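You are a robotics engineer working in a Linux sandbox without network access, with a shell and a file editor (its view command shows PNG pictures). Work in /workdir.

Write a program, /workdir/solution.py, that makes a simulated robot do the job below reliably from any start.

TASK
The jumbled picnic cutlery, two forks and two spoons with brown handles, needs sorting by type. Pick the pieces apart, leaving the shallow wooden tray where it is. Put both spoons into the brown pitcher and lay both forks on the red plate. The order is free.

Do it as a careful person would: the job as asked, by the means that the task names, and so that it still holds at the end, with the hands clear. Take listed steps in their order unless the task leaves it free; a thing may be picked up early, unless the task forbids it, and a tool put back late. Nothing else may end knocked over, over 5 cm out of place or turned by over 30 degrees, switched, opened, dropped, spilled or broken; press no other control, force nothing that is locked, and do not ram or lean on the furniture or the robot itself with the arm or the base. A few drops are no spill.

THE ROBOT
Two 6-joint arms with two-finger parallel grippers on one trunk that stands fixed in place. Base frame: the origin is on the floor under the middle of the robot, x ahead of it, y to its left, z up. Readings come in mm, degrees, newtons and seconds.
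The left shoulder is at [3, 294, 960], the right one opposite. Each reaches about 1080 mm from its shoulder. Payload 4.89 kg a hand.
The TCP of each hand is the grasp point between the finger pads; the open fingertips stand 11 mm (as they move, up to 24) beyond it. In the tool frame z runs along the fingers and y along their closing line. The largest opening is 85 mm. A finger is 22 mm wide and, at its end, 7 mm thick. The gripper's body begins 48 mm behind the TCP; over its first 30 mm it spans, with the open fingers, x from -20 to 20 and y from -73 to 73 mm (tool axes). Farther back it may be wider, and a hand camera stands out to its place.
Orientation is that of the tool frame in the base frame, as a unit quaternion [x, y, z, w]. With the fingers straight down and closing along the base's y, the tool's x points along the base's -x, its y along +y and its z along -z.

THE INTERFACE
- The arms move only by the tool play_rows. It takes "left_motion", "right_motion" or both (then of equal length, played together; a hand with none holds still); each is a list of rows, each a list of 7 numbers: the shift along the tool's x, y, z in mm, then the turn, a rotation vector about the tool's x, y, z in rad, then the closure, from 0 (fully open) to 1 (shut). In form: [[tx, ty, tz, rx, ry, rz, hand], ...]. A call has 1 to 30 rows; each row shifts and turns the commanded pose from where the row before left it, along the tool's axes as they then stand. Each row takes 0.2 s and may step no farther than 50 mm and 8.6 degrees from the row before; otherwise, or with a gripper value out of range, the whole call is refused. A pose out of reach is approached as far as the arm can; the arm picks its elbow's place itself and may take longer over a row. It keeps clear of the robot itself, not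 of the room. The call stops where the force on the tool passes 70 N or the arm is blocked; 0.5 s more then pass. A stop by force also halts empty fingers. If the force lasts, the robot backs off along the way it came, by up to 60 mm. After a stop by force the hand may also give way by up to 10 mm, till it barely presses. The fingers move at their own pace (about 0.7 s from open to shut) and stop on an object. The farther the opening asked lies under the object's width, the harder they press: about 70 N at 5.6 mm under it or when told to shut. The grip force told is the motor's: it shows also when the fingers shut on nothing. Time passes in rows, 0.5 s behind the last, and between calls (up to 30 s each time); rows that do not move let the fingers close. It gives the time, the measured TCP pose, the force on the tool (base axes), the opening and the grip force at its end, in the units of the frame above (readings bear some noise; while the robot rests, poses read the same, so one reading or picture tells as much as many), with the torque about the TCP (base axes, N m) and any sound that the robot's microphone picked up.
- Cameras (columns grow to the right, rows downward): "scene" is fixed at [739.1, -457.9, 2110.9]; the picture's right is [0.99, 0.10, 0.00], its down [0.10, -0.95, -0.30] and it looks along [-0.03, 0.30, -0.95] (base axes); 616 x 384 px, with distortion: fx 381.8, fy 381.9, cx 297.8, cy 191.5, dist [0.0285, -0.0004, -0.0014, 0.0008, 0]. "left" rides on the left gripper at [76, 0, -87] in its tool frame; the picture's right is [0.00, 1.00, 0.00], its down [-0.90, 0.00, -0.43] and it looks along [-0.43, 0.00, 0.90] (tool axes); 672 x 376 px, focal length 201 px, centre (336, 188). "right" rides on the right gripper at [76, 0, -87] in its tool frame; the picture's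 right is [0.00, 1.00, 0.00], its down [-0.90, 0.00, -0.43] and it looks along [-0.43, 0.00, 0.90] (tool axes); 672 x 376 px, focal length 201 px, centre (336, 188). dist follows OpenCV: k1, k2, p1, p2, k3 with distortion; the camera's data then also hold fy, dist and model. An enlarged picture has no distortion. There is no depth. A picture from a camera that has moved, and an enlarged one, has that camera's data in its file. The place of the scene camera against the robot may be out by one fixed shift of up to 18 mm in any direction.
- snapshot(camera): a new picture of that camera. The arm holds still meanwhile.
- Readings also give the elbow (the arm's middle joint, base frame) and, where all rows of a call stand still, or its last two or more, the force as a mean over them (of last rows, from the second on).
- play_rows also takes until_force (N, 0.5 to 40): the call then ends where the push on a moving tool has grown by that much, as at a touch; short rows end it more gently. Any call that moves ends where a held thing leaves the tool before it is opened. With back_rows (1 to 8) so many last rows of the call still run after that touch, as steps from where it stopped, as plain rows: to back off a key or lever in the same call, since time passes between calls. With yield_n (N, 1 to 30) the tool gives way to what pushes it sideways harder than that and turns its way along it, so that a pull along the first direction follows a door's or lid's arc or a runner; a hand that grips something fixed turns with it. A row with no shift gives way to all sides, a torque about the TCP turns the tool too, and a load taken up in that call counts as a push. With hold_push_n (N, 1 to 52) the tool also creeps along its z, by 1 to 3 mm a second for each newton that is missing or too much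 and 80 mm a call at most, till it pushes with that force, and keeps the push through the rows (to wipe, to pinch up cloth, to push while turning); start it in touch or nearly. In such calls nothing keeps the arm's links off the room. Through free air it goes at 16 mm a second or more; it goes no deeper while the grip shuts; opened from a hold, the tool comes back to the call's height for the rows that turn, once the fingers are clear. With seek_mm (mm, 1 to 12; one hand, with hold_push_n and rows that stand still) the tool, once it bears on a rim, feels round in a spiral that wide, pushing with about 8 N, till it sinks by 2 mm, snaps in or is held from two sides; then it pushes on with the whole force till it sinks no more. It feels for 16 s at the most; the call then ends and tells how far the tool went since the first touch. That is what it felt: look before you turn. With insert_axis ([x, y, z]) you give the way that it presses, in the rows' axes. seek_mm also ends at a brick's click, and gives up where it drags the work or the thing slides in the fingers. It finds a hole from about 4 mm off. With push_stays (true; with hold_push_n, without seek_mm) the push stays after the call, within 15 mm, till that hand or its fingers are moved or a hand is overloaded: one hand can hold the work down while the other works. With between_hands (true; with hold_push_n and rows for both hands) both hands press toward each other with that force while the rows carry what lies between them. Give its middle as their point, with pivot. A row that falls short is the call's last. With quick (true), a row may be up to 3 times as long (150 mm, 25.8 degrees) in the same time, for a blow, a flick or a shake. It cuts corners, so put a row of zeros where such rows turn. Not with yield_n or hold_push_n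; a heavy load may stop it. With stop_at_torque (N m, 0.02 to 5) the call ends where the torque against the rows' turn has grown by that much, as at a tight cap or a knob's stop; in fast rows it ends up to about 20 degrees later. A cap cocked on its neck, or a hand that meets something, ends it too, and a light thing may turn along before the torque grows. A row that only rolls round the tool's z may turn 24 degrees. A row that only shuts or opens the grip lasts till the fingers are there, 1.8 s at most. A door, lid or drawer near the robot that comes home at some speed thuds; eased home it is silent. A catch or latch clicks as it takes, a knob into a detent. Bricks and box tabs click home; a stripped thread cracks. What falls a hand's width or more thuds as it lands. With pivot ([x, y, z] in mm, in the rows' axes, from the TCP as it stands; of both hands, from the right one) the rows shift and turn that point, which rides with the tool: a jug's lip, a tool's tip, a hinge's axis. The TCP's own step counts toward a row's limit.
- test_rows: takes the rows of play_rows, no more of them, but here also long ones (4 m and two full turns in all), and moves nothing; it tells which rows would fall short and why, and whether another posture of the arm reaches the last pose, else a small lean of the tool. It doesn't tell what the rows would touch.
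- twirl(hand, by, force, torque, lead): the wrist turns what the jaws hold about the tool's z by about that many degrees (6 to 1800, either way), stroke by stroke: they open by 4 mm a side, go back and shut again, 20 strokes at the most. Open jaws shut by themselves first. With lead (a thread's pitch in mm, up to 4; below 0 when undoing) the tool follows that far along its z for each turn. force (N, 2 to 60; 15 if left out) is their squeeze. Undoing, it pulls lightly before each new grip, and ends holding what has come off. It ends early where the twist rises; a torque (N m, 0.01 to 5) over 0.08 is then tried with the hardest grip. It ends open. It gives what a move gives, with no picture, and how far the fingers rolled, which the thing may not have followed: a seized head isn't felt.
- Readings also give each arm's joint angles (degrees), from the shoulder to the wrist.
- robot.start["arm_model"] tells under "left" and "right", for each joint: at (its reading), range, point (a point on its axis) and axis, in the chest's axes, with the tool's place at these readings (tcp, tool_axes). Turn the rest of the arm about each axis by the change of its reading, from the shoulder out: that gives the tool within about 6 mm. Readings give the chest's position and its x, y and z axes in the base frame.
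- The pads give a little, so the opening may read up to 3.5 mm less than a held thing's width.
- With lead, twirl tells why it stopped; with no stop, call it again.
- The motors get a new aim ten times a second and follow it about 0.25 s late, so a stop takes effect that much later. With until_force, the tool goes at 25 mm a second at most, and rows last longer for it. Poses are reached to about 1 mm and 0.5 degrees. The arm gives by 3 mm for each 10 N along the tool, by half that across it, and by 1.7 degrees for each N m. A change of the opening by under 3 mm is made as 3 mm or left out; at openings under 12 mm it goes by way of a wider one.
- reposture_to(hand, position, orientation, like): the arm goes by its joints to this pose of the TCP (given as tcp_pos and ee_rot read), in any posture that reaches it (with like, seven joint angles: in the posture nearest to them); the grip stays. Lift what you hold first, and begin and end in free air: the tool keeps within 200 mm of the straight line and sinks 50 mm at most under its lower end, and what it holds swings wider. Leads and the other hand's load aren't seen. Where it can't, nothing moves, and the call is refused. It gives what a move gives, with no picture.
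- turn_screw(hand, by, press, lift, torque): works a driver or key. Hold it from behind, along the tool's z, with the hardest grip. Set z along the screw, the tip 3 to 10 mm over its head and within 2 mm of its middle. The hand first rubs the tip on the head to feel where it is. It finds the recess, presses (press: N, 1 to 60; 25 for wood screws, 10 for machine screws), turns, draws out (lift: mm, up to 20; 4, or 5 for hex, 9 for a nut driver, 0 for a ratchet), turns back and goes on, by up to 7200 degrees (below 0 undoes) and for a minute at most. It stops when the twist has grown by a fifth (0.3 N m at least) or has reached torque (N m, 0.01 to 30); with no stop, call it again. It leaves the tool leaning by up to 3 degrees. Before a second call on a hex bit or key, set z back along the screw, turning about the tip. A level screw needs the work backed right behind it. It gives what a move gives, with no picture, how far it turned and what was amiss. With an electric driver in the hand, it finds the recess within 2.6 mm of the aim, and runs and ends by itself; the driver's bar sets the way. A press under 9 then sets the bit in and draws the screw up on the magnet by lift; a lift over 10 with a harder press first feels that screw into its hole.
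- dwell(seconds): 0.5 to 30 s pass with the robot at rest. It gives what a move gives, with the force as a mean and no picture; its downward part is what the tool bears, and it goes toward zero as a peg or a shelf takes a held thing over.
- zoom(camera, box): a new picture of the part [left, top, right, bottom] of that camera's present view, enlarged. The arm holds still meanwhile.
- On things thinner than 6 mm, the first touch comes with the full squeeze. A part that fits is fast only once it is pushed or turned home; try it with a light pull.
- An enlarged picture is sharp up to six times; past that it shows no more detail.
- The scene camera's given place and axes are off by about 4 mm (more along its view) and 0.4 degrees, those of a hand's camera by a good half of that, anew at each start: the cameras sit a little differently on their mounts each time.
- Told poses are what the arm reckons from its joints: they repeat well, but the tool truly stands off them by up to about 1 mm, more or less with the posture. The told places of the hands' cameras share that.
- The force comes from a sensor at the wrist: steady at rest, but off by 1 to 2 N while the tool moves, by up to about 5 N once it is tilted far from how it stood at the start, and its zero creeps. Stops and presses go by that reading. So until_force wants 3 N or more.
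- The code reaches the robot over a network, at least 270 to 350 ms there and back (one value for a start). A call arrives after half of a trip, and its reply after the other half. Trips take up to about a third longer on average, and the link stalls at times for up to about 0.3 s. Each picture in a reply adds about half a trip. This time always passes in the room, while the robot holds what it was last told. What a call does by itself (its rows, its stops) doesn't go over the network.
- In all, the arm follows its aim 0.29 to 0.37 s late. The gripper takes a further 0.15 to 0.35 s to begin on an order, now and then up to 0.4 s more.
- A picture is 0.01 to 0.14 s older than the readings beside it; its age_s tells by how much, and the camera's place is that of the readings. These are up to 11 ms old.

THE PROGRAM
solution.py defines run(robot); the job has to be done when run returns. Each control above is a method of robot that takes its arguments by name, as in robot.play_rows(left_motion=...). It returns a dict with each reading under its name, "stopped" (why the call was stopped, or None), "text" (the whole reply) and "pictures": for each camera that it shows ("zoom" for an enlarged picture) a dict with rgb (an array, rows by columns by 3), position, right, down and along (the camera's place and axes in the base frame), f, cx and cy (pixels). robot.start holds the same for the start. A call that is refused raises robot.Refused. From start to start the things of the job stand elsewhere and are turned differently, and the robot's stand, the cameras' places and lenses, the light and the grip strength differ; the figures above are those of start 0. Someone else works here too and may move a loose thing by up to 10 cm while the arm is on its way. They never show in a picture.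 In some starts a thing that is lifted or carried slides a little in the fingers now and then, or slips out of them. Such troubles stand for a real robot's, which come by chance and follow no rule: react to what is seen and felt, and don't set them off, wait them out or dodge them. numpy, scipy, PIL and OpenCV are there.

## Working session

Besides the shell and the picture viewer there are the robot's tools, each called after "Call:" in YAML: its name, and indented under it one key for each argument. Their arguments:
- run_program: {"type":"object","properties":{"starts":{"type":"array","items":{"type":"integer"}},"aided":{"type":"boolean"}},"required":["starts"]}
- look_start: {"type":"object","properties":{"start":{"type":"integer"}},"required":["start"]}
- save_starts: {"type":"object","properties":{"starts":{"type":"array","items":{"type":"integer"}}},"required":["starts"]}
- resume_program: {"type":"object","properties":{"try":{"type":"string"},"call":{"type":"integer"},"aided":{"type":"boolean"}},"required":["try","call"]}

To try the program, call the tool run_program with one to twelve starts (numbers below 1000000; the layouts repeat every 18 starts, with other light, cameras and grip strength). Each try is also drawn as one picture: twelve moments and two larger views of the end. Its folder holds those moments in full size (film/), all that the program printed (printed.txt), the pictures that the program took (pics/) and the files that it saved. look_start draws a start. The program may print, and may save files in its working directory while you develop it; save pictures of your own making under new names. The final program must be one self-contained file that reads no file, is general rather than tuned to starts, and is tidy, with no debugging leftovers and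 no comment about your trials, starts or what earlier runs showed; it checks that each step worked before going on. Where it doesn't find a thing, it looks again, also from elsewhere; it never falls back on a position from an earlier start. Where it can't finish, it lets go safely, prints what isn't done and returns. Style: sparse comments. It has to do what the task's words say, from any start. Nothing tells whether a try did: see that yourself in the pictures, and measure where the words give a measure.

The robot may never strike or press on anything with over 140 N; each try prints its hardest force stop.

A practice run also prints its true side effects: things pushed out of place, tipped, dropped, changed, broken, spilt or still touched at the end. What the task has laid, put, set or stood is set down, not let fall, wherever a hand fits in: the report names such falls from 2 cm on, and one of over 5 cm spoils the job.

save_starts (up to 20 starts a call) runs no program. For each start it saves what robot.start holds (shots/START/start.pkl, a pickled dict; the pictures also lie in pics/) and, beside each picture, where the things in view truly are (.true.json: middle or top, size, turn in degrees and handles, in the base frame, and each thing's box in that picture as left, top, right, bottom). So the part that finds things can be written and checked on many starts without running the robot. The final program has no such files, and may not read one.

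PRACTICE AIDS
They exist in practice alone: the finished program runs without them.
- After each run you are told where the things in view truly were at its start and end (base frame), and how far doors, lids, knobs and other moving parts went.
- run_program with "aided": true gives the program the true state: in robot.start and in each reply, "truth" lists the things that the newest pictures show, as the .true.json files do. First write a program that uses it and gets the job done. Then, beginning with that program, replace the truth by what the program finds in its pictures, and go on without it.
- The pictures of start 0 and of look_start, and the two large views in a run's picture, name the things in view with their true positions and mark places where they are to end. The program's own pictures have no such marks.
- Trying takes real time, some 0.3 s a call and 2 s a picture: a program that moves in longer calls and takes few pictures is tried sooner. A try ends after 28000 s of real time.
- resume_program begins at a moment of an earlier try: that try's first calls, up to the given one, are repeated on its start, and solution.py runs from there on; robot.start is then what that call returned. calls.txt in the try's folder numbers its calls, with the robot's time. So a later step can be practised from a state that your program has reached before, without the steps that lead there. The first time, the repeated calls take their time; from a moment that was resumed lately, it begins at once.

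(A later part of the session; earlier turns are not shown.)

View /workdir/pics/a.png

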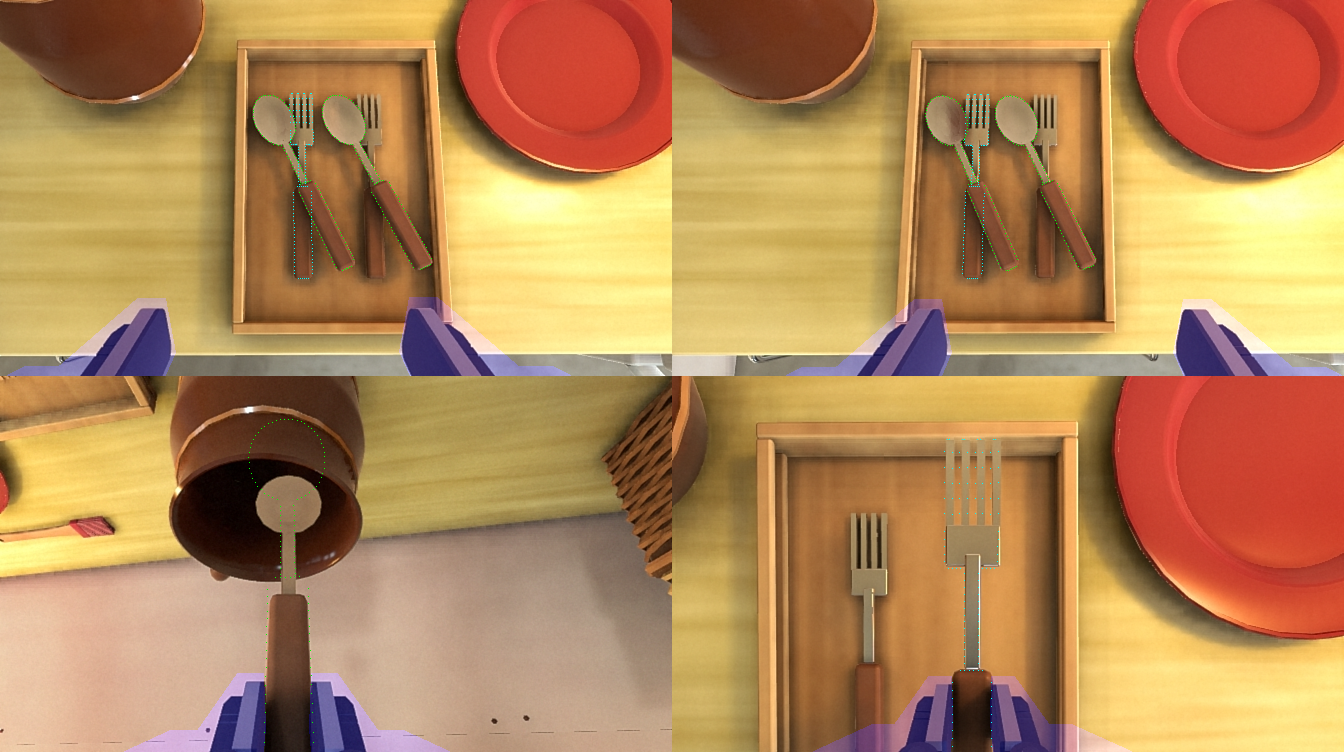

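```bash
cd /workdir/dev && cat build.sh && cat p1_vision.py
```

```text
#!/bin/bash
# build.sh [final] | [scenario file]
cd /workdir
cat dev/p1_vision.py dev/p2_arm.py dev/p3_task.py > dev/prog.py
if [ "$1" = final ]; then cp dev/prog.py solution.py; else cat dev/prog.py dev/harness.py $1 > solution.py; fi
python3 -m py_compile solution.py && wc -l dev/prog.py; rm -rf __pycache__
"""Sorts cutlery: two spoons go into the pitcher, two forks onto the plate.

Lengths are in mm and angles in degrees. Things are found by fitting their outlines to picture edges.
"""
from collections import namedtuple
from dataclasses import dataclass, replace
from itertools import product

import cv2
import numpy as np
from scipy import fft
from scipy.spatial.transform import Rotation

UP = np.array([0.0, 0.0, 1.0])

HALF_LENGTH = 95.0
HANDLE_FRONT, HEAD_START = -5.0, 40.0
HANDLE_HALF_WIDTH, HANDLE_HALF_HEIGHT, NECK_HALF_WIDTH = 8.5, 5.5, 3.2
HEAD_HALF_WIDTH = {"spoon": 19.0, "fork": 11.5}
TRAY_HALF, TRAY_WALL, TRAY_FLOOR = np.array([145.0, 100.0]), 10.0, 10.0
PLATE_RADIUS = 126.5
PLATE_PROFILE = ([74, 92, PLATE_RADIUS, PLATE_RADIUS + 2], [8, 17, 21, 0])
PITCHER_RADIUS, PITCHER_BELLY, PITCHER_DEPTH = 80.5, 95.0, 177.0
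RIM_HEIGHT = {"tray": 28.0, "plate": 18.0, "pitcher": 185.0}
FULL_OPENING = 85.0
HELD_WIDTHS = (8.0, 23.0)


class Trouble(Exception):
    """A step did not work, so the things have to be looked at again."""


# ---------------------------------------------------------------- geometry


def toward(heading):
    return np.array([np.cos(np.radians(heading)), np.sin(np.radians(heading)), 0.0])


def heading_of(vector):
    return float(np.degrees(np.arctan2(vector[1], vector[0])))


def wrapped(angle):
    return (angle + 180) % 360 - 180


def plan_distance(a, b):
    return np.linalg.norm((a - b)[..., :2], axis=-1)


def turn(axis, degrees):
    return Rotation.from_rotvec(np.radians(degrees) * np.asarray(axis, float)).as_matrix()


def angle_between(a, b):
    return float(np.degrees(Rotation.from_matrix(a.T @ b).magnitude()))


def lattice(xs, ys, zs):
    return np.array(list(product(xs, ys, zs)), float)


def beyond(a, b):
    """Signed distance from a corner-shaped region, given the signed distances from its two faces."""
    return np.hypot(np.maximum(a, 0), np.maximum(b, 0)) + np.minimum(np.maximum(a, b), 0)


@dataclass(eq=False)
class Thing:
    """A piece's frame is at its middle with x toward its head; a vessel's is at the middle of its rim."""
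    kind: str
    p: np.ndarray
    R: np.ndarray
    score: float = 0.0

    @property
    def heading(self):
        return heading_of(self.R[:, 0])

    def along(self, distance):
        return self.p + np.multiply.outer(distance, self.R[:, 0])

    def local(self, points):
        return (points - self.p) @ self.R

    def carried(self, p, R):
        """This thing, given in a frame that stands at (p, R)."""
        return replace(self, p=p + R @ self.p, R=R @ self.R)

    def seen_from(self, p, R):
        return replace(self, p=R.T @ (self.p - p), R=R.T @ self.R)


def sections(kind):
    """Start, end, half width and half height of a piece's handle, neck and head."""
    return ((-HALF_LENGTH, HANDLE_FRONT, HANDLE_HALF_WIDTH, HANDLE_HALF_HEIGHT),
            (HANDLE_FRONT, HEAD_START, NECK_HALF_WIDTH, 1.5),
            (HEAD_START, HALF_LENGTH, HEAD_HALF_WIDTH[kind], 4.0 if kind == "spoon" else 1.5))


def piece_solids(piece, margin=0.0):
    return [piece.p + lattice(np.linspace(start - margin, end + margin, 7), [-wide - margin, wide + margin],
                              [-high, high]) @ piece.R.T for start, end, wide, high in sections(piece.kind)]


def piece_points(piece):
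    return np.vstack(piece_solids(piece))


# ---------------------------------------------------------------- outlines


def straight(a, b, spacing, part=0, half_height=0.0):
    """Outline rows (x, y, z, normal x, normal y, half height, part)."""
    a, b = np.array(a, float), np.array(b, float)
    length = np.linalg.norm(b - a)
    count = max(2, round(length / spacing))
    normal = np.array([b[1] - a[1], a[0] - b[0]]) / length
    return [[*(a + (b - a) * (i + 0.5) / count), *normal, half_height, part] for i in range(count)]


def oval(middle, a, b, count, part=0, half_height=0.0, gap=0.0):
    rows = []
    for t in np.linspace(gap - np.pi, np.pi - gap, count, endpoint=gap > 0):
        normal = np.array([b * np.cos(t), a * np.sin(t)])
        point = np.add(middle, [a * np.cos(t), b * np.sin(t), 0])
        rows.append([*point, *normal / np.linalg.norm(normal), half_height, part])
    return rows


def bar(x0, x1, y, half_width, spacing, part, half_height):
    return (straight([x0, y - half_width, 0], [x1, y - half_width, 0], spacing, part, half_height)
            + straight([x1, y + half_width, 0], [x0, y + half_width, 0], spacing, part, half_height))


def across(x, y0, y1, part, half_height):
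    return straight([x, y0, 0], [x, y1, 0], 2.0, part, half_height)


def rectangle(half):
    corners = [[-half[0], -half[1], 0], [half[0], -half[1], 0], [half[0], half[1], 0], [-half[0], half[1], 0]]
    return [row for i in range(4) for row in straight(corners[i - 1], corners[i], 8.0, part=i)]


def open_finger(side):
    """The visible edges of one pad, along the tool's y, z and x."""
    inner, outer, tip, root, top = side * FULL_OPENING / 2, side * 50.3, 5.15, -28.0, 13.1
    return (straight([inner, root + 2, top], [inner, tip - 2, top], 2.0, 0)
            + straight([inner, tip - 26, -9.9], [inner, tip - 8, -9.9], 1.5, 1)
            + straight([outer, root + 2, top], [outer, tip - 2, top], 2.0, 2)
            + straight([inner + side, tip, top], [outer - side, tip, top], 0.3, 3)
            + straight([inner + side, root, top], [outer - side, root, top], 0.3, 4))


def make_outlines():
    stem = (bar(-HALF_LENGTH + 3, HANDLE_FRONT - 3, 0, HANDLE_HALF_WIDTH, 3.5, 0, 3.0)
            + bar(HANDLE_FRONT + 2, HEAD_START - 1, 0, NECK_HALF_WIDTH, 3.0, 1, 1.2)
            + across(-HALF_LENGTH, 6, -6, 3, 3.0) + across(HANDLE_FRONT, -6, 6, 3, 3.0))
    bowl = oval([67, 0, 3], 28, HEAD_HALF_WIDTH["spoon"], 50, 2, 1.0, gap=0.25)
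    prongs = (bar(41, 57, 0, HEAD_HALF_WIDTH["fork"], 3.0, 2, 1.0)
              + across(HEAD_START, 11, 4, 3, 1.0) + across(HEAD_START, -4, -11, 3, 1.0))
    for y in (-9.9, -3.3, 3.3, 9.9):
        prongs += bar(60, 93, y, 1.7, 7.0, 2, 0.5) + across(HALF_LENGTH, y - 1, y + 1, 2, 0.5)
    outlines = {
        "spoon": stem + bowl,
        "fork": stem + prongs,
        "tray": rectangle(TRAY_HALF) + rectangle(TRAY_HALF - TRAY_WALL),
        "plate": oval([0, 0, 0], PLATE_RADIUS, PLATE_RADIUS, 120, half_height=1.5),
        "pitcher": oval([0, 0, 0], PITCHER_RADIUS, PITCHER_RADIUS, 100, half_height=1.0),
        "fingers": open_finger(-1) + open_finger(1),
    }
    return {kind: np.array(rows) for kind, rows in outlines.items()}


OUTLINES = make_outlines()


# ---------------------------------------------------------------- pictures


class View:
    def __init__(self, picture):
        self.position = np.array(picture["position"], float)
        self.axes = np.array([picture["right"], picture["down"], picture["along"]], float)
        self.focal = picture["f"]
        self.centre = np.array([picture["cx"], picture["cy"]])
        self.rgb = np.asarray(picture["rgb"], np.float32)
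        self.tone = np.log(cv2.GaussianBlur(self.rgb, (0, 0), 0.7) + 14)
        self.clear = np.ones(self.rgb.shape[:2], np.float32)
        self.size = np.array(self.clear.shape[::-1])

    def project(self, points):
        local = (points - self.position) @ self.axes.T
        return np.clip(local[..., :2] / np.maximum(local[..., 2:], 1.0) * self.focal + self.centre, -9000, 9000)

    def hide(self, solids):
        for corners in solids:
            cv2.fillConvexPoly(self.clear, cv2.convexHull(self.project(corners).astype(np.int32)), 0)

    def sample(self, points, image):
        """Values at a 2-D array of points, and where they can be seen."""
        pixels = (self.project(points) - 0.5).astype(np.float32)
        values = cv2.remap(image, pixels, None, cv2.INTER_LINEAR, borderMode=cv2.BORDER_REPLICATE)
        return values, cv2.remap(self.clear, pixels, None, cv2.INTER_LINEAR) > 0.99

    def pixel_size(self, point):
        return max(float((point - self.position) @ self.axes[2]), 1.0) / self.focal

    def colours(self, points):
        return self.sample(points, cv2.GaussianBlur(self.rgb, (0, 0), 1.5))

    def edge_map(self, middle, half, cell):
        """Edges on the level plane through middle: complex numbers of doubled angle whose size saturates at 1."""
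        xs, ys = (np.arange(-h, h + cell / 2, cell) for h in half)
        grid = middle + np.stack(np.meshgrid(xs, ys, [0.0], indexing="ij"), -1)[:, :, 0]
        blur = np.clip(0.4 * cell / self.pixel_size(middle), 0.3, 6.0)
        tone, seen = self.sample(grid, cv2.GaussianBlur(self.tone, (0, 0), blur))
        gx, gy = (cv2.Sobel(tone, cv2.CV_32F, dx, dy) / 8 for dx, dy in ((0, 1), (1, 0)))
        field = ((gx + 1j * gy) ** 2).sum(-1) / ((gx * gx + gy * gy).sum(-1) + 0.06 ** 2)
        return grid, (field * cv2.erode(seen.astype(np.uint8), np.ones((3, 3)))).astype(np.complex64)


def busiest_level(views, middle, half):
    """The height at which the edges in two views agree best."""
    def agreement(z):
        a, b = (view.edge_map(np.r_[middle[:2], z], half, 4.0)[1] for view in views)
        return (a * b.conj()).real.sum()
    return max(middle[2] + np.arange(-200, 200, 5), key=agreement)


def scan(views, kind, middle, half, cell, headings, most):
    """The best places for a level outline, with its frame within half of middle."""
    outline = OUTLINES[kind]
    parts = outline[:, 6].astype(int)
    shares = 1 / np.bincount(parts)[parts] / (parts.max() + 1)
    margin = np.linalg.norm(outline[:, :2], axis=1).max() + 2 * cell
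    grids, fields = zip(*(view.edge_map(middle, np.add(half, margin), cell) for view in views))
    shape = [fft.next_fast_len(n) for n in fields[0].shape]
    softness = np.exp(-2 * (0.8 * np.pi) ** 2 * np.add.outer(fft.fftfreq(shape[0]) ** 2, fft.fftfreq(shape[1]) ** 2))
    spectrum = fft.fft2(sum(fields) / len(views), shape) * softness.astype(np.float32)
    inner = tuple(slice(int(margin / cell), n - int(margin / cell)) for n in fields[0].shape)
    grid = grids[0][inner]
    best, best_heading = np.full(grid.shape[:2], -1.0), np.zeros(grid.shape[:2])
    for heading in headings:
        spin = np.exp(1j * np.radians(heading))
        spots = (outline[:, 0] + 1j * outline[:, 1]) * spin / cell
        stamp = np.zeros(shape, np.complex64)
        np.add.at(stamp, (np.rint(spots.real).astype(int), np.rint(spots.imag).astype(int)),
                  shares * ((outline[:, 3] + 1j * outline[:, 4]) * spin) ** 2)
        match = fft.ifft2(spectrum * fft.fft2(stamp).conj()).real[inner]
        best_heading[match > best] = heading
        best = np.maximum(best, match)
    found = []
    while len(found) < most and best.max() > 0.12:
        peak = np.unravel_index(best.argmax(), best.shape)
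        found.append(Thing(kind, grid[peak], turn(UP, best_heading[peak]), best[peak]))
        best[plan_distance(grid, grid[peak]) < 10] = -1
    return found


def silhouette(thing, view):
    """Points, normals and tangents of the outline as this view sees it."""
    outline = OUTLINES[thing.kind]
    points = thing.p + outline[:, :3] @ thing.R.T
    normals = outline[:, 3:5] @ thing.R[:, :2].T
    top, sight = thing.R[:, 2], view.position - points
    slant = (normals * sight).sum(1) / np.where(np.abs(sight @ top) < 1, 1, sight @ top)
    points = points - (np.tanh(6 * slant) * outline[:, 5])[:, None] * top
    return points, normals, np.cross(top, normals)


def edge_profiles(thing, view, reach):
    """Offsets across the outline, the edge strength there for each of its points, and which can be seen."""
    points, normals, tangents = silhouette(thing, view)
    step = max(0.6 * view.pixel_size(thing.p), reach / 14, 0.25)
    offsets = step * np.arange(-np.ceil(reach / step) - 1, np.ceil(reach / step) + 1.5)
    line = points[:, None] + offsets[:, None] * normals[:, None]
    tones, seen = zip(*(view.sample(line + k * step * tangents[:, None], view.tone) for k in (-2, 0, 2)))
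    mean = sum(tones) / 3
    over = ((mean[:, 2:] - mean[:, :-2]) ** 2).sum(-1)
    beside = (((tones[0] - tones[2]) / 2)[:, 1:-1] ** 2).sum(-1)
    return offsets[1:-1], np.maximum(over - 2 * beside, 0), np.all(seen, axis=(0, 2))


def support(thing, views):
    """For each part of the outline, the share of its visible points that lie on an edge."""
    outline = OUTLINES[thing.kind]
    parts = outline[:, 6].astype(int)
    hits = counts = 0
    for view in views:
        reach = 0.6 * max(0.01 * np.abs(outline[:, :2]).max(), view.pixel_size(thing.p))
        _, strength, seen = edge_profiles(thing, view, reach)
        peak = strength.max(1)
        hits = hits + np.bincount(parts, seen * peak / (peak + 0.05 ** 2))
        counts = counts + np.bincount(parts, seen)
    return hits / np.maximum(counts, 0.3 * np.bincount(parts))


def rating(thing, views):
    parts = support(thing, views)
    return float(parts.mean() + parts.min()) / 2


def fit(thing, views, give, widths=(4.0, 2.5, 1.5, 1.0, 0.7)):
    """Draws the outline onto the edges; give is the leeway along, then about, the thing's own axes."""
    stiffness = 1 / (np.r_[give[:3], np.radians(give[3:])] + 1e-4) ** 2
    moved = np.zeros(6)
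    for width in np.repeat(widths, 3):
        normal_matrix, pull = np.diag(stiffness), -stiffness * moved
        for view in views:
            sigma = max(width, 0.8 * view.pixel_size(thing.p))
            points, normals, tangents = silhouette(thing, view)
            offsets, strength, seen = edge_profiles(thing, view, 2.5 * sigma)
            peak = strength.max(1, keepdims=True)
            votes = (strength / (peak + 0.05 ** 2)) ** 1.5 * np.exp(-0.5 * (offsets / sigma) ** 2)
            miss = votes @ offsets / (votes.sum(1) + 1e-6)
            sheet = np.cross(points - view.position, tangents)
            gain = sheet / ((sheet * normals).sum(1, keepdims=True) + 1e-6)
            usable = seen & (np.linalg.norm(gain, axis=1) < 4)
            weight = usable * votes.max(1) / (sigma + view.pixel_size(thing.p)) ** 2
            jacobian = np.hstack([gain @ thing.R, np.cross(points - thing.p, gain) @ thing.R])
            normal_matrix = normal_matrix + jacobian.T @ (weight[:, None] * jacobian)
            pull = pull + jacobian.T @ (weight * miss)
        change = np.linalg.solve(normal_matrix, pull)
        moved += change
        spin = Rotation.from_rotvec(change[3:]).as_matrix()
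        thing = replace(thing, p=thing.p + thing.R @ change[:3], R=thing.R @ spin)
    return replace(thing, score=rating(thing, views))


def best_first(things):
    return sorted(things, key=lambda thing: -thing.score)


def rings(middle, radii):
    return middle + np.multiply.outer(radii, [toward(heading) for heading in range(360)])


def has_its_colour(vessel, views):
    """The plate is red and the pitcher's mouth is dark, but for glare."""
    for view in views:
        rgb, seen = view.colours(rings(vessel.p, np.arange(20, 70, 10)))
        red, green, blue = rgb[seen].T
        fitting = {"tray": red >= 0, "plate": red > 0.85 * (green + blue), "pitcher": green < 60}[vessel.kind]
        if fitting.sum() > 0.2 * len(red):
            return True
    return False


def find_vessel(kind, views, middle, half, rises=(0.0,)):
    """The tray, plate or pitcher, or None. With one view its rim has to be at the height of middle."""
    headings = np.arange(-90, 90, 3) if kind == "tray" else [0.0]
    rough = [thing for rise in rises for thing in scan(views, kind, middle + rise * UP, half, 3.5, headings, 3)]
    rough = best_first(thing for thing in rough if has_its_colour(thing, views))[:4]
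    give = [10, 10, 10 if len(views) > 1 else 0, 0, 0, 4 if kind == "tray" else 0]
    found = best_first(fit(thing, views, give, (4, 3, 2, 1.5)) for thing in rough)
    return found[0] if found and found[0].score > 0.6 else None


def same_place(a, b):
    """Whether two pieces lie in line, and largely over one another."""
    ahead, aside, _ = a.local(b.along(np.array([-50, 50]))).T
    return np.abs(aside).max() < 11 and abs(ahead.mean()) < 130


def find_pieces(views, middle, half):
    """Spoons and forks near middle, from a pair of views."""
    found = []
    for kind, (view, other) in product(HEAD_HALF_WIDTH, (views, views[::-1])):
        for rough in scan([view], kind, middle, half, 2.0, np.arange(0, 360, 3), 5):
            ray = (rough.p - view.position) / (rough.p - view.position)[2]
            heights = (replace(rough, p=rough.p + rise * ray) for rise in np.arange(-18, 22, 4))
            rough = max(heights, key=lambda piece: support(piece, [other]).mean())
            found.append(fit(rough, views, [6, 6, 6, 10, 8, 5], (3, 2, 1.5, 1)))
    pieces = []
    for piece in best_first(found):
        if piece.score > 0.55 and not any(same_place(better, piece) for better in pieces):
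            pieces.append(piece)
    return pieces


def count_handles(view, pitcher):
    """Handles that lean in the pitcher show as bright bands on rings round its dark inside."""
    radii = np.arange(44, 60, 2)
    rgb, seen = view.colours(rings(pitcher.p - 55 * UP, radii))
    warmth = np.log(np.maximum(rgb @ [1, 1, -1], 0) + 10)
    bright = seen & (warmth > np.median(warmth, axis=1, keepdims=True) + 0.45)
    return round(float((bright.mean(1) * 2 * np.pi * radii).min()) / 20)
```

```bash
cd /workdir/dev && cat p2_arm.py
```

```text
# ---------------------------------------------------------------- arms


def tool(heading, lean):
    """Tool axes with the camera on the side of heading and the fingers leaning that way."""
    return turn(UP, heading) @ turn([0, 1, 0], -lean) @ np.diag([1.0, -1.0, -1.0])


def finger_reach(opening):
    """How far the fingertips stand beyond the TCP."""
    return np.interp(opening, [0, 20, 30, 45, 65, 85], [24, 24, 23.3, 21.5, 17.5, 11])


def hand_solids(opening):
    """Convex solids, in the tool frame, that cover the hand in its own camera's picture."""
    gap, tip = opening / 2, finger_reach(opening)
    solids = [lattice([-38, 38], [-40, 40], [-90, -62]), lattice([-22, 22], [-30, 30], [-70, -46])]
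    for side in (-1, 1):
        solids.append(np.vstack([lattice([-12, 12], [side * (gap - 0.5), side * (gap + 9)], [tip + 1]),
                                 lattice([-12, 12], [side * (gap - 0.5), side * (gap + 18)], [tip - 38])]))
        solids.append(np.vstack([lattice([-15, 15], [side * (gap - 1), side * (gap + 22)], [tip - 50, tip - 34]),
                                 lattice([-21, 21], [side * 4, side * 78], [-85, -62])]))
    return solids


def hand_points(opening):
    """Points on the fingers, body, wrist and camera, in the tool frame."""
    gap, tip = opening / 2, finger_reach(opening)
    fingers = [lattice(np.linspace(-11, 11, 5), side * np.linspace(gap, gap + 7 + back / 5, 3), [tip - back])
               for side, back in product((-1, 1), (0, 5, 10, 16, 24, 38))]
    return np.vstack([*fingers, lattice([-20, 20], np.linspace(-73, 73, 7), [-48, -78]),
                      lattice([-45, 0, 45], [-45, 0, 45], [-120, -190, -260]),
                      lattice([52, 100], [-22, 22], [-111, -63])])


class Kinematics:
    ELBOW_UP = (20, 40, 70, 140, 90)

    def __init__(self, start, side):
        model = start["arm_model"][side]
        chest, origin = np.array(start["chest axes"], float), np.array(start["chest position"], float)
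        self.moving = np.linalg.norm(model["axis"], axis=1) > 0.5
        self.zero, self.limits, points, axes = (np.array(model[key], float)[self.moving]
                                                for key in ("at", "range", "point", "axis"))
        self.points = origin + points @ chest
        self.axes = axes @ chest / np.linalg.norm(axes, axis=1, keepdims=True)
        self.tcp, self.tool_axes = origin + model["tcp"] @ chest, (model["tool_axes"] @ chest).T

    def forward(self, joints):
        """Position and axes of the tool, and a point on and the direction of each joint's axis."""
        turns = Rotation.from_rotvec(self.axes * np.radians(joints - self.zero)[:, None]).as_matrix()
        R, shift, points, axes = np.eye(3), np.zeros(3), [], []
        for point, axis, step in zip(self.points, self.axes, turns):
            points.append(R @ point + shift)
            axes.append(R @ axis)
            R, shift = R @ step, shift + R @ (point - step @ point)
        return R @ self.tcp + shift, R @ self.tool_axes, np.array(points), np.array(axes)

    def solve(self, p, R):
        """Joint angles for this pose with the elbow up and well within all limits, or None."""
        joints = min((np.array([*self.ELBOW_UP, roll], float) for roll in (-90, 0, 90, 180)),
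                     key=lambda seed: angle_between(self.forward(seed)[1], R))
        for _ in range(40):
            at, axes_at, points, axes = self.forward(joints)
            error = np.r_[p - at, 300 * Rotation.from_matrix(R @ axes_at.T).as_rotvec()]
            if np.linalg.norm(error) < 0.5:
                joints[5] = wrapped(joints[5])
                within = np.all((joints > self.limits[:, 0] + 4) & (joints < self.limits[:, 1] - 4))
                return joints if within and joints[2] > 14 and 25 < joints[4] < 155 else None
            jacobian = np.vstack([np.cross(axes, at - points).T, 300 * axes.T])
            step = np.degrees(np.linalg.solve(jacobian.T @ jacobian + 25 * np.eye(6), jacobian.T @ error))
            joints += step * min(1, 20 / np.abs(step).max())
        return None


class Arm:
    def __init__(self, robot, side):
        self.robot, self.side = robot, side
        self.outward = 1 if side == "left" else -1
        self.kinematics = Kinematics(robot.start, side)
        self.shoulder = self.kinematics.points[0]
        self.opening = FULL_OPENING
        self.load = None
        self.read(robot.start)
        self.first_pose, self.first_view = (self.p, self.R), View(robot.start["pictures"][side])
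        self.mount_errors = []

    def read(self, reply):
        self.p = np.array(reply[f"{self.side}_tcp_pos"], float)
        self.R = Rotation.from_quat(reply[f"{self.side}_ee_rot"]).as_matrix()
        self.joints = np.array(reply[f"{self.side}_joint angles"], float)[self.kinematics.moving]
        self.width = reply[f"{self.side}_width"]

    def bearing(self, point):
        return heading_of(point - self.shoulder)

    def reaches(self, p, R, rises=(0,)):
        return all(self.kinematics.solve(p + rise * UP, R) is not None for rise in rises)

    def body(self, p, R, opening=None):
        """Points on the hand and its load at this pose."""
        points = hand_points(self.width if opening is None else opening)
        return p + (np.vstack([points, piece_points(self.load)]) if self.load else points) @ R.T

    def play(self, rows, **options):
        closure = 1 - self.opening / FULL_OPENING
        rows = [[*map(float, row), float(closure)] for row in rows]
        reply = self.robot.play_rows(**{f"{self.side}_motion": rows}, **options)
        self.read(reply)
        if self.load and self.width < HELD_WIDTHS[0]:
            raise Trouble(f"the {self.load.kind} left the fingers")
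        return reply["stopped"]

    def open_to(self, opening, pause=1):
        self.opening = opening
        self.play(np.zeros((pause, 6)))

    def follow(self, poses, stride=45.0, **options):
        """Moves through the poses. With until_force, returns whether something was touched."""
        steps, p, R = [], self.p, self.R
        for next_p, next_R in poses:
            spin = Rotation.from_matrix(R.T @ next_R).as_rotvec()
            count = int(max(np.linalg.norm(next_p - p) / stride, np.degrees(np.linalg.norm(spin)) / 7.0)) + 1
            steps += [(p + (next_p - p) * share, R @ Rotation.from_rotvec(spin * share).as_matrix())
                      for share in np.arange(1, count + 1) / count]
            p, R = next_p, next_R
        for first in range(0, len(steps), 30):
            rows, p, R = [], self.p, self.R
            for next_p, next_R in steps[first:first + 30]:
                rows.append([*(next_p - p) @ R, *Rotation.from_matrix(R.T @ next_R).as_rotvec()])
                p, R = next_p, next_R
            stopped = self.play(rows, **options)
            if stopped and "until_force" in options:
                return True
            arrived = np.linalg.norm(self.p - p) < 4.5 and angle_between(self.R, R) < 1.5
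            if stopped or not (arrived or options):
                raise Trouble(f"the {self.side} arm did not get where it was sent")
        return False

    def shift(self, offset, stride=45.0, **options):
        return self.follow([(self.p + offset, self.R)], stride, **options)

    def turning(self, p, R):
        """The tool's axes on the way to a pose, turning the way round that the joints allow."""
        goal = self.kinematics.solve(p, R)
        if goal is None:
            raise Trouble(f"a place is out of the {self.side} arm's reach")
        count = int(max(np.linalg.norm(p - self.p) / 40, np.abs(goal - self.joints).max() / 6)) + 1
        between = np.linspace(self.joints, goal, count + 1)[1:-1]
        return [self.R, *(self.kinematics.forward(joints)[1] for joints in between), R]

    def camera_place(self):
        p, R = self.first_pose
        return (self.first_view.position - p) @ R

    def view_of(self, picture, hide_load=True):
        view = View(picture)
        if self.mount_errors:
            view.position -= self.R @ np.median(self.mount_errors, axis=0)
        view.hide(self.p + solid @ self.R.T for solid in hand_solids(self.width))
        if self.load and hide_load:
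            view.hide(piece_solids(self.load.carried(self.p, self.R), margin=3))
        return view

    def look_around(self):
        """The whole picture. The open fingers in it tell how the camera really sits on its mount."""
        picture = self.robot.snapshot(camera=self.side)["pictures"][self.side]
        if self.width > FULL_OPENING - 1:
            fingers = Thing("fingers", self.p, self.R[:, [1, 2, 0]])
            fingers = fit(fingers, [View(picture)], [5, 5, 5, 0, 0, 0], (3, 2, 1.2, 0.8, 0.5))
            if fingers.score > 0.4:
                self.mount_errors.append((fingers.p - self.p) @ self.R)
        return self.view_of(picture)

    def look_at(self, points, hide_load=True):
        """An enlarged picture that shows these points."""
        p, R = self.first_pose
        pixels, size = self.first_view.project(p + (points - self.p) @ self.R @ R.T), self.first_view.size
        low = np.clip(pixels.min(0) - 4, 0, size - 60)
        high = np.clip(pixels.max(0) + 4, low + 60, size)
        reply = self.robot.zoom(camera=self.side, box=[int(edge) for edge in (*low, *high)])
        return self.view_of(reply["pictures"]["zoom"], hide_load)

    def take(self, piece):
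        """Notes the piece as held, squared up between the pads."""
        load = piece.seen_from(self.p, self.R)
        pitch = np.degrees(np.arctan2(-load.R[2, 0], load.R[0, 0]))
        R = turn([0, 1, 0], pitch) @ turn([1, 0, 0], 180 if load.R[1, 1] < 0 else 0)
        self.load = Thing(piece.kind, load.p * [1, 0, 1], R)

    def check_load(self):
        """Finds how the held piece sits in the fingers, where it may have slid."""
        self.open_to(0)
        held = self.load.carried(self.p, self.R)
        view = self.look_at(np.vstack([held.along(np.array([-40, 130])), self.p + 30 * self.R[:, 1]]), hide_load=False)
        guesses = []
        for swing, slide in product(np.arange(-30, 31, 3), np.arange(-12, 13, 4)):
            pivot, spin = self.p + 15 * self.R[:, 2], turn(self.R[:, 1], swing)
            guess = Thing(held.kind, pivot + spin @ (held.along(slide) - pivot), spin @ held.R)
            guesses.append(replace(guess, score=support(guess, [view]).mean()))
        fits = (fit(guess, [view], [4, 2, 2, 0, 4, 2], (3, 2, 1.2, 0.7)) for guess in [held, *best_first(guesses)[:3]])
        near, *others = fits
        seen = max([replace(near, score=near.score + 0.1), *others], key=lambda piece: piece.score)
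        if seen.score > 0.6:
            self.load = seen.seen_from(self.p, self.R)
```

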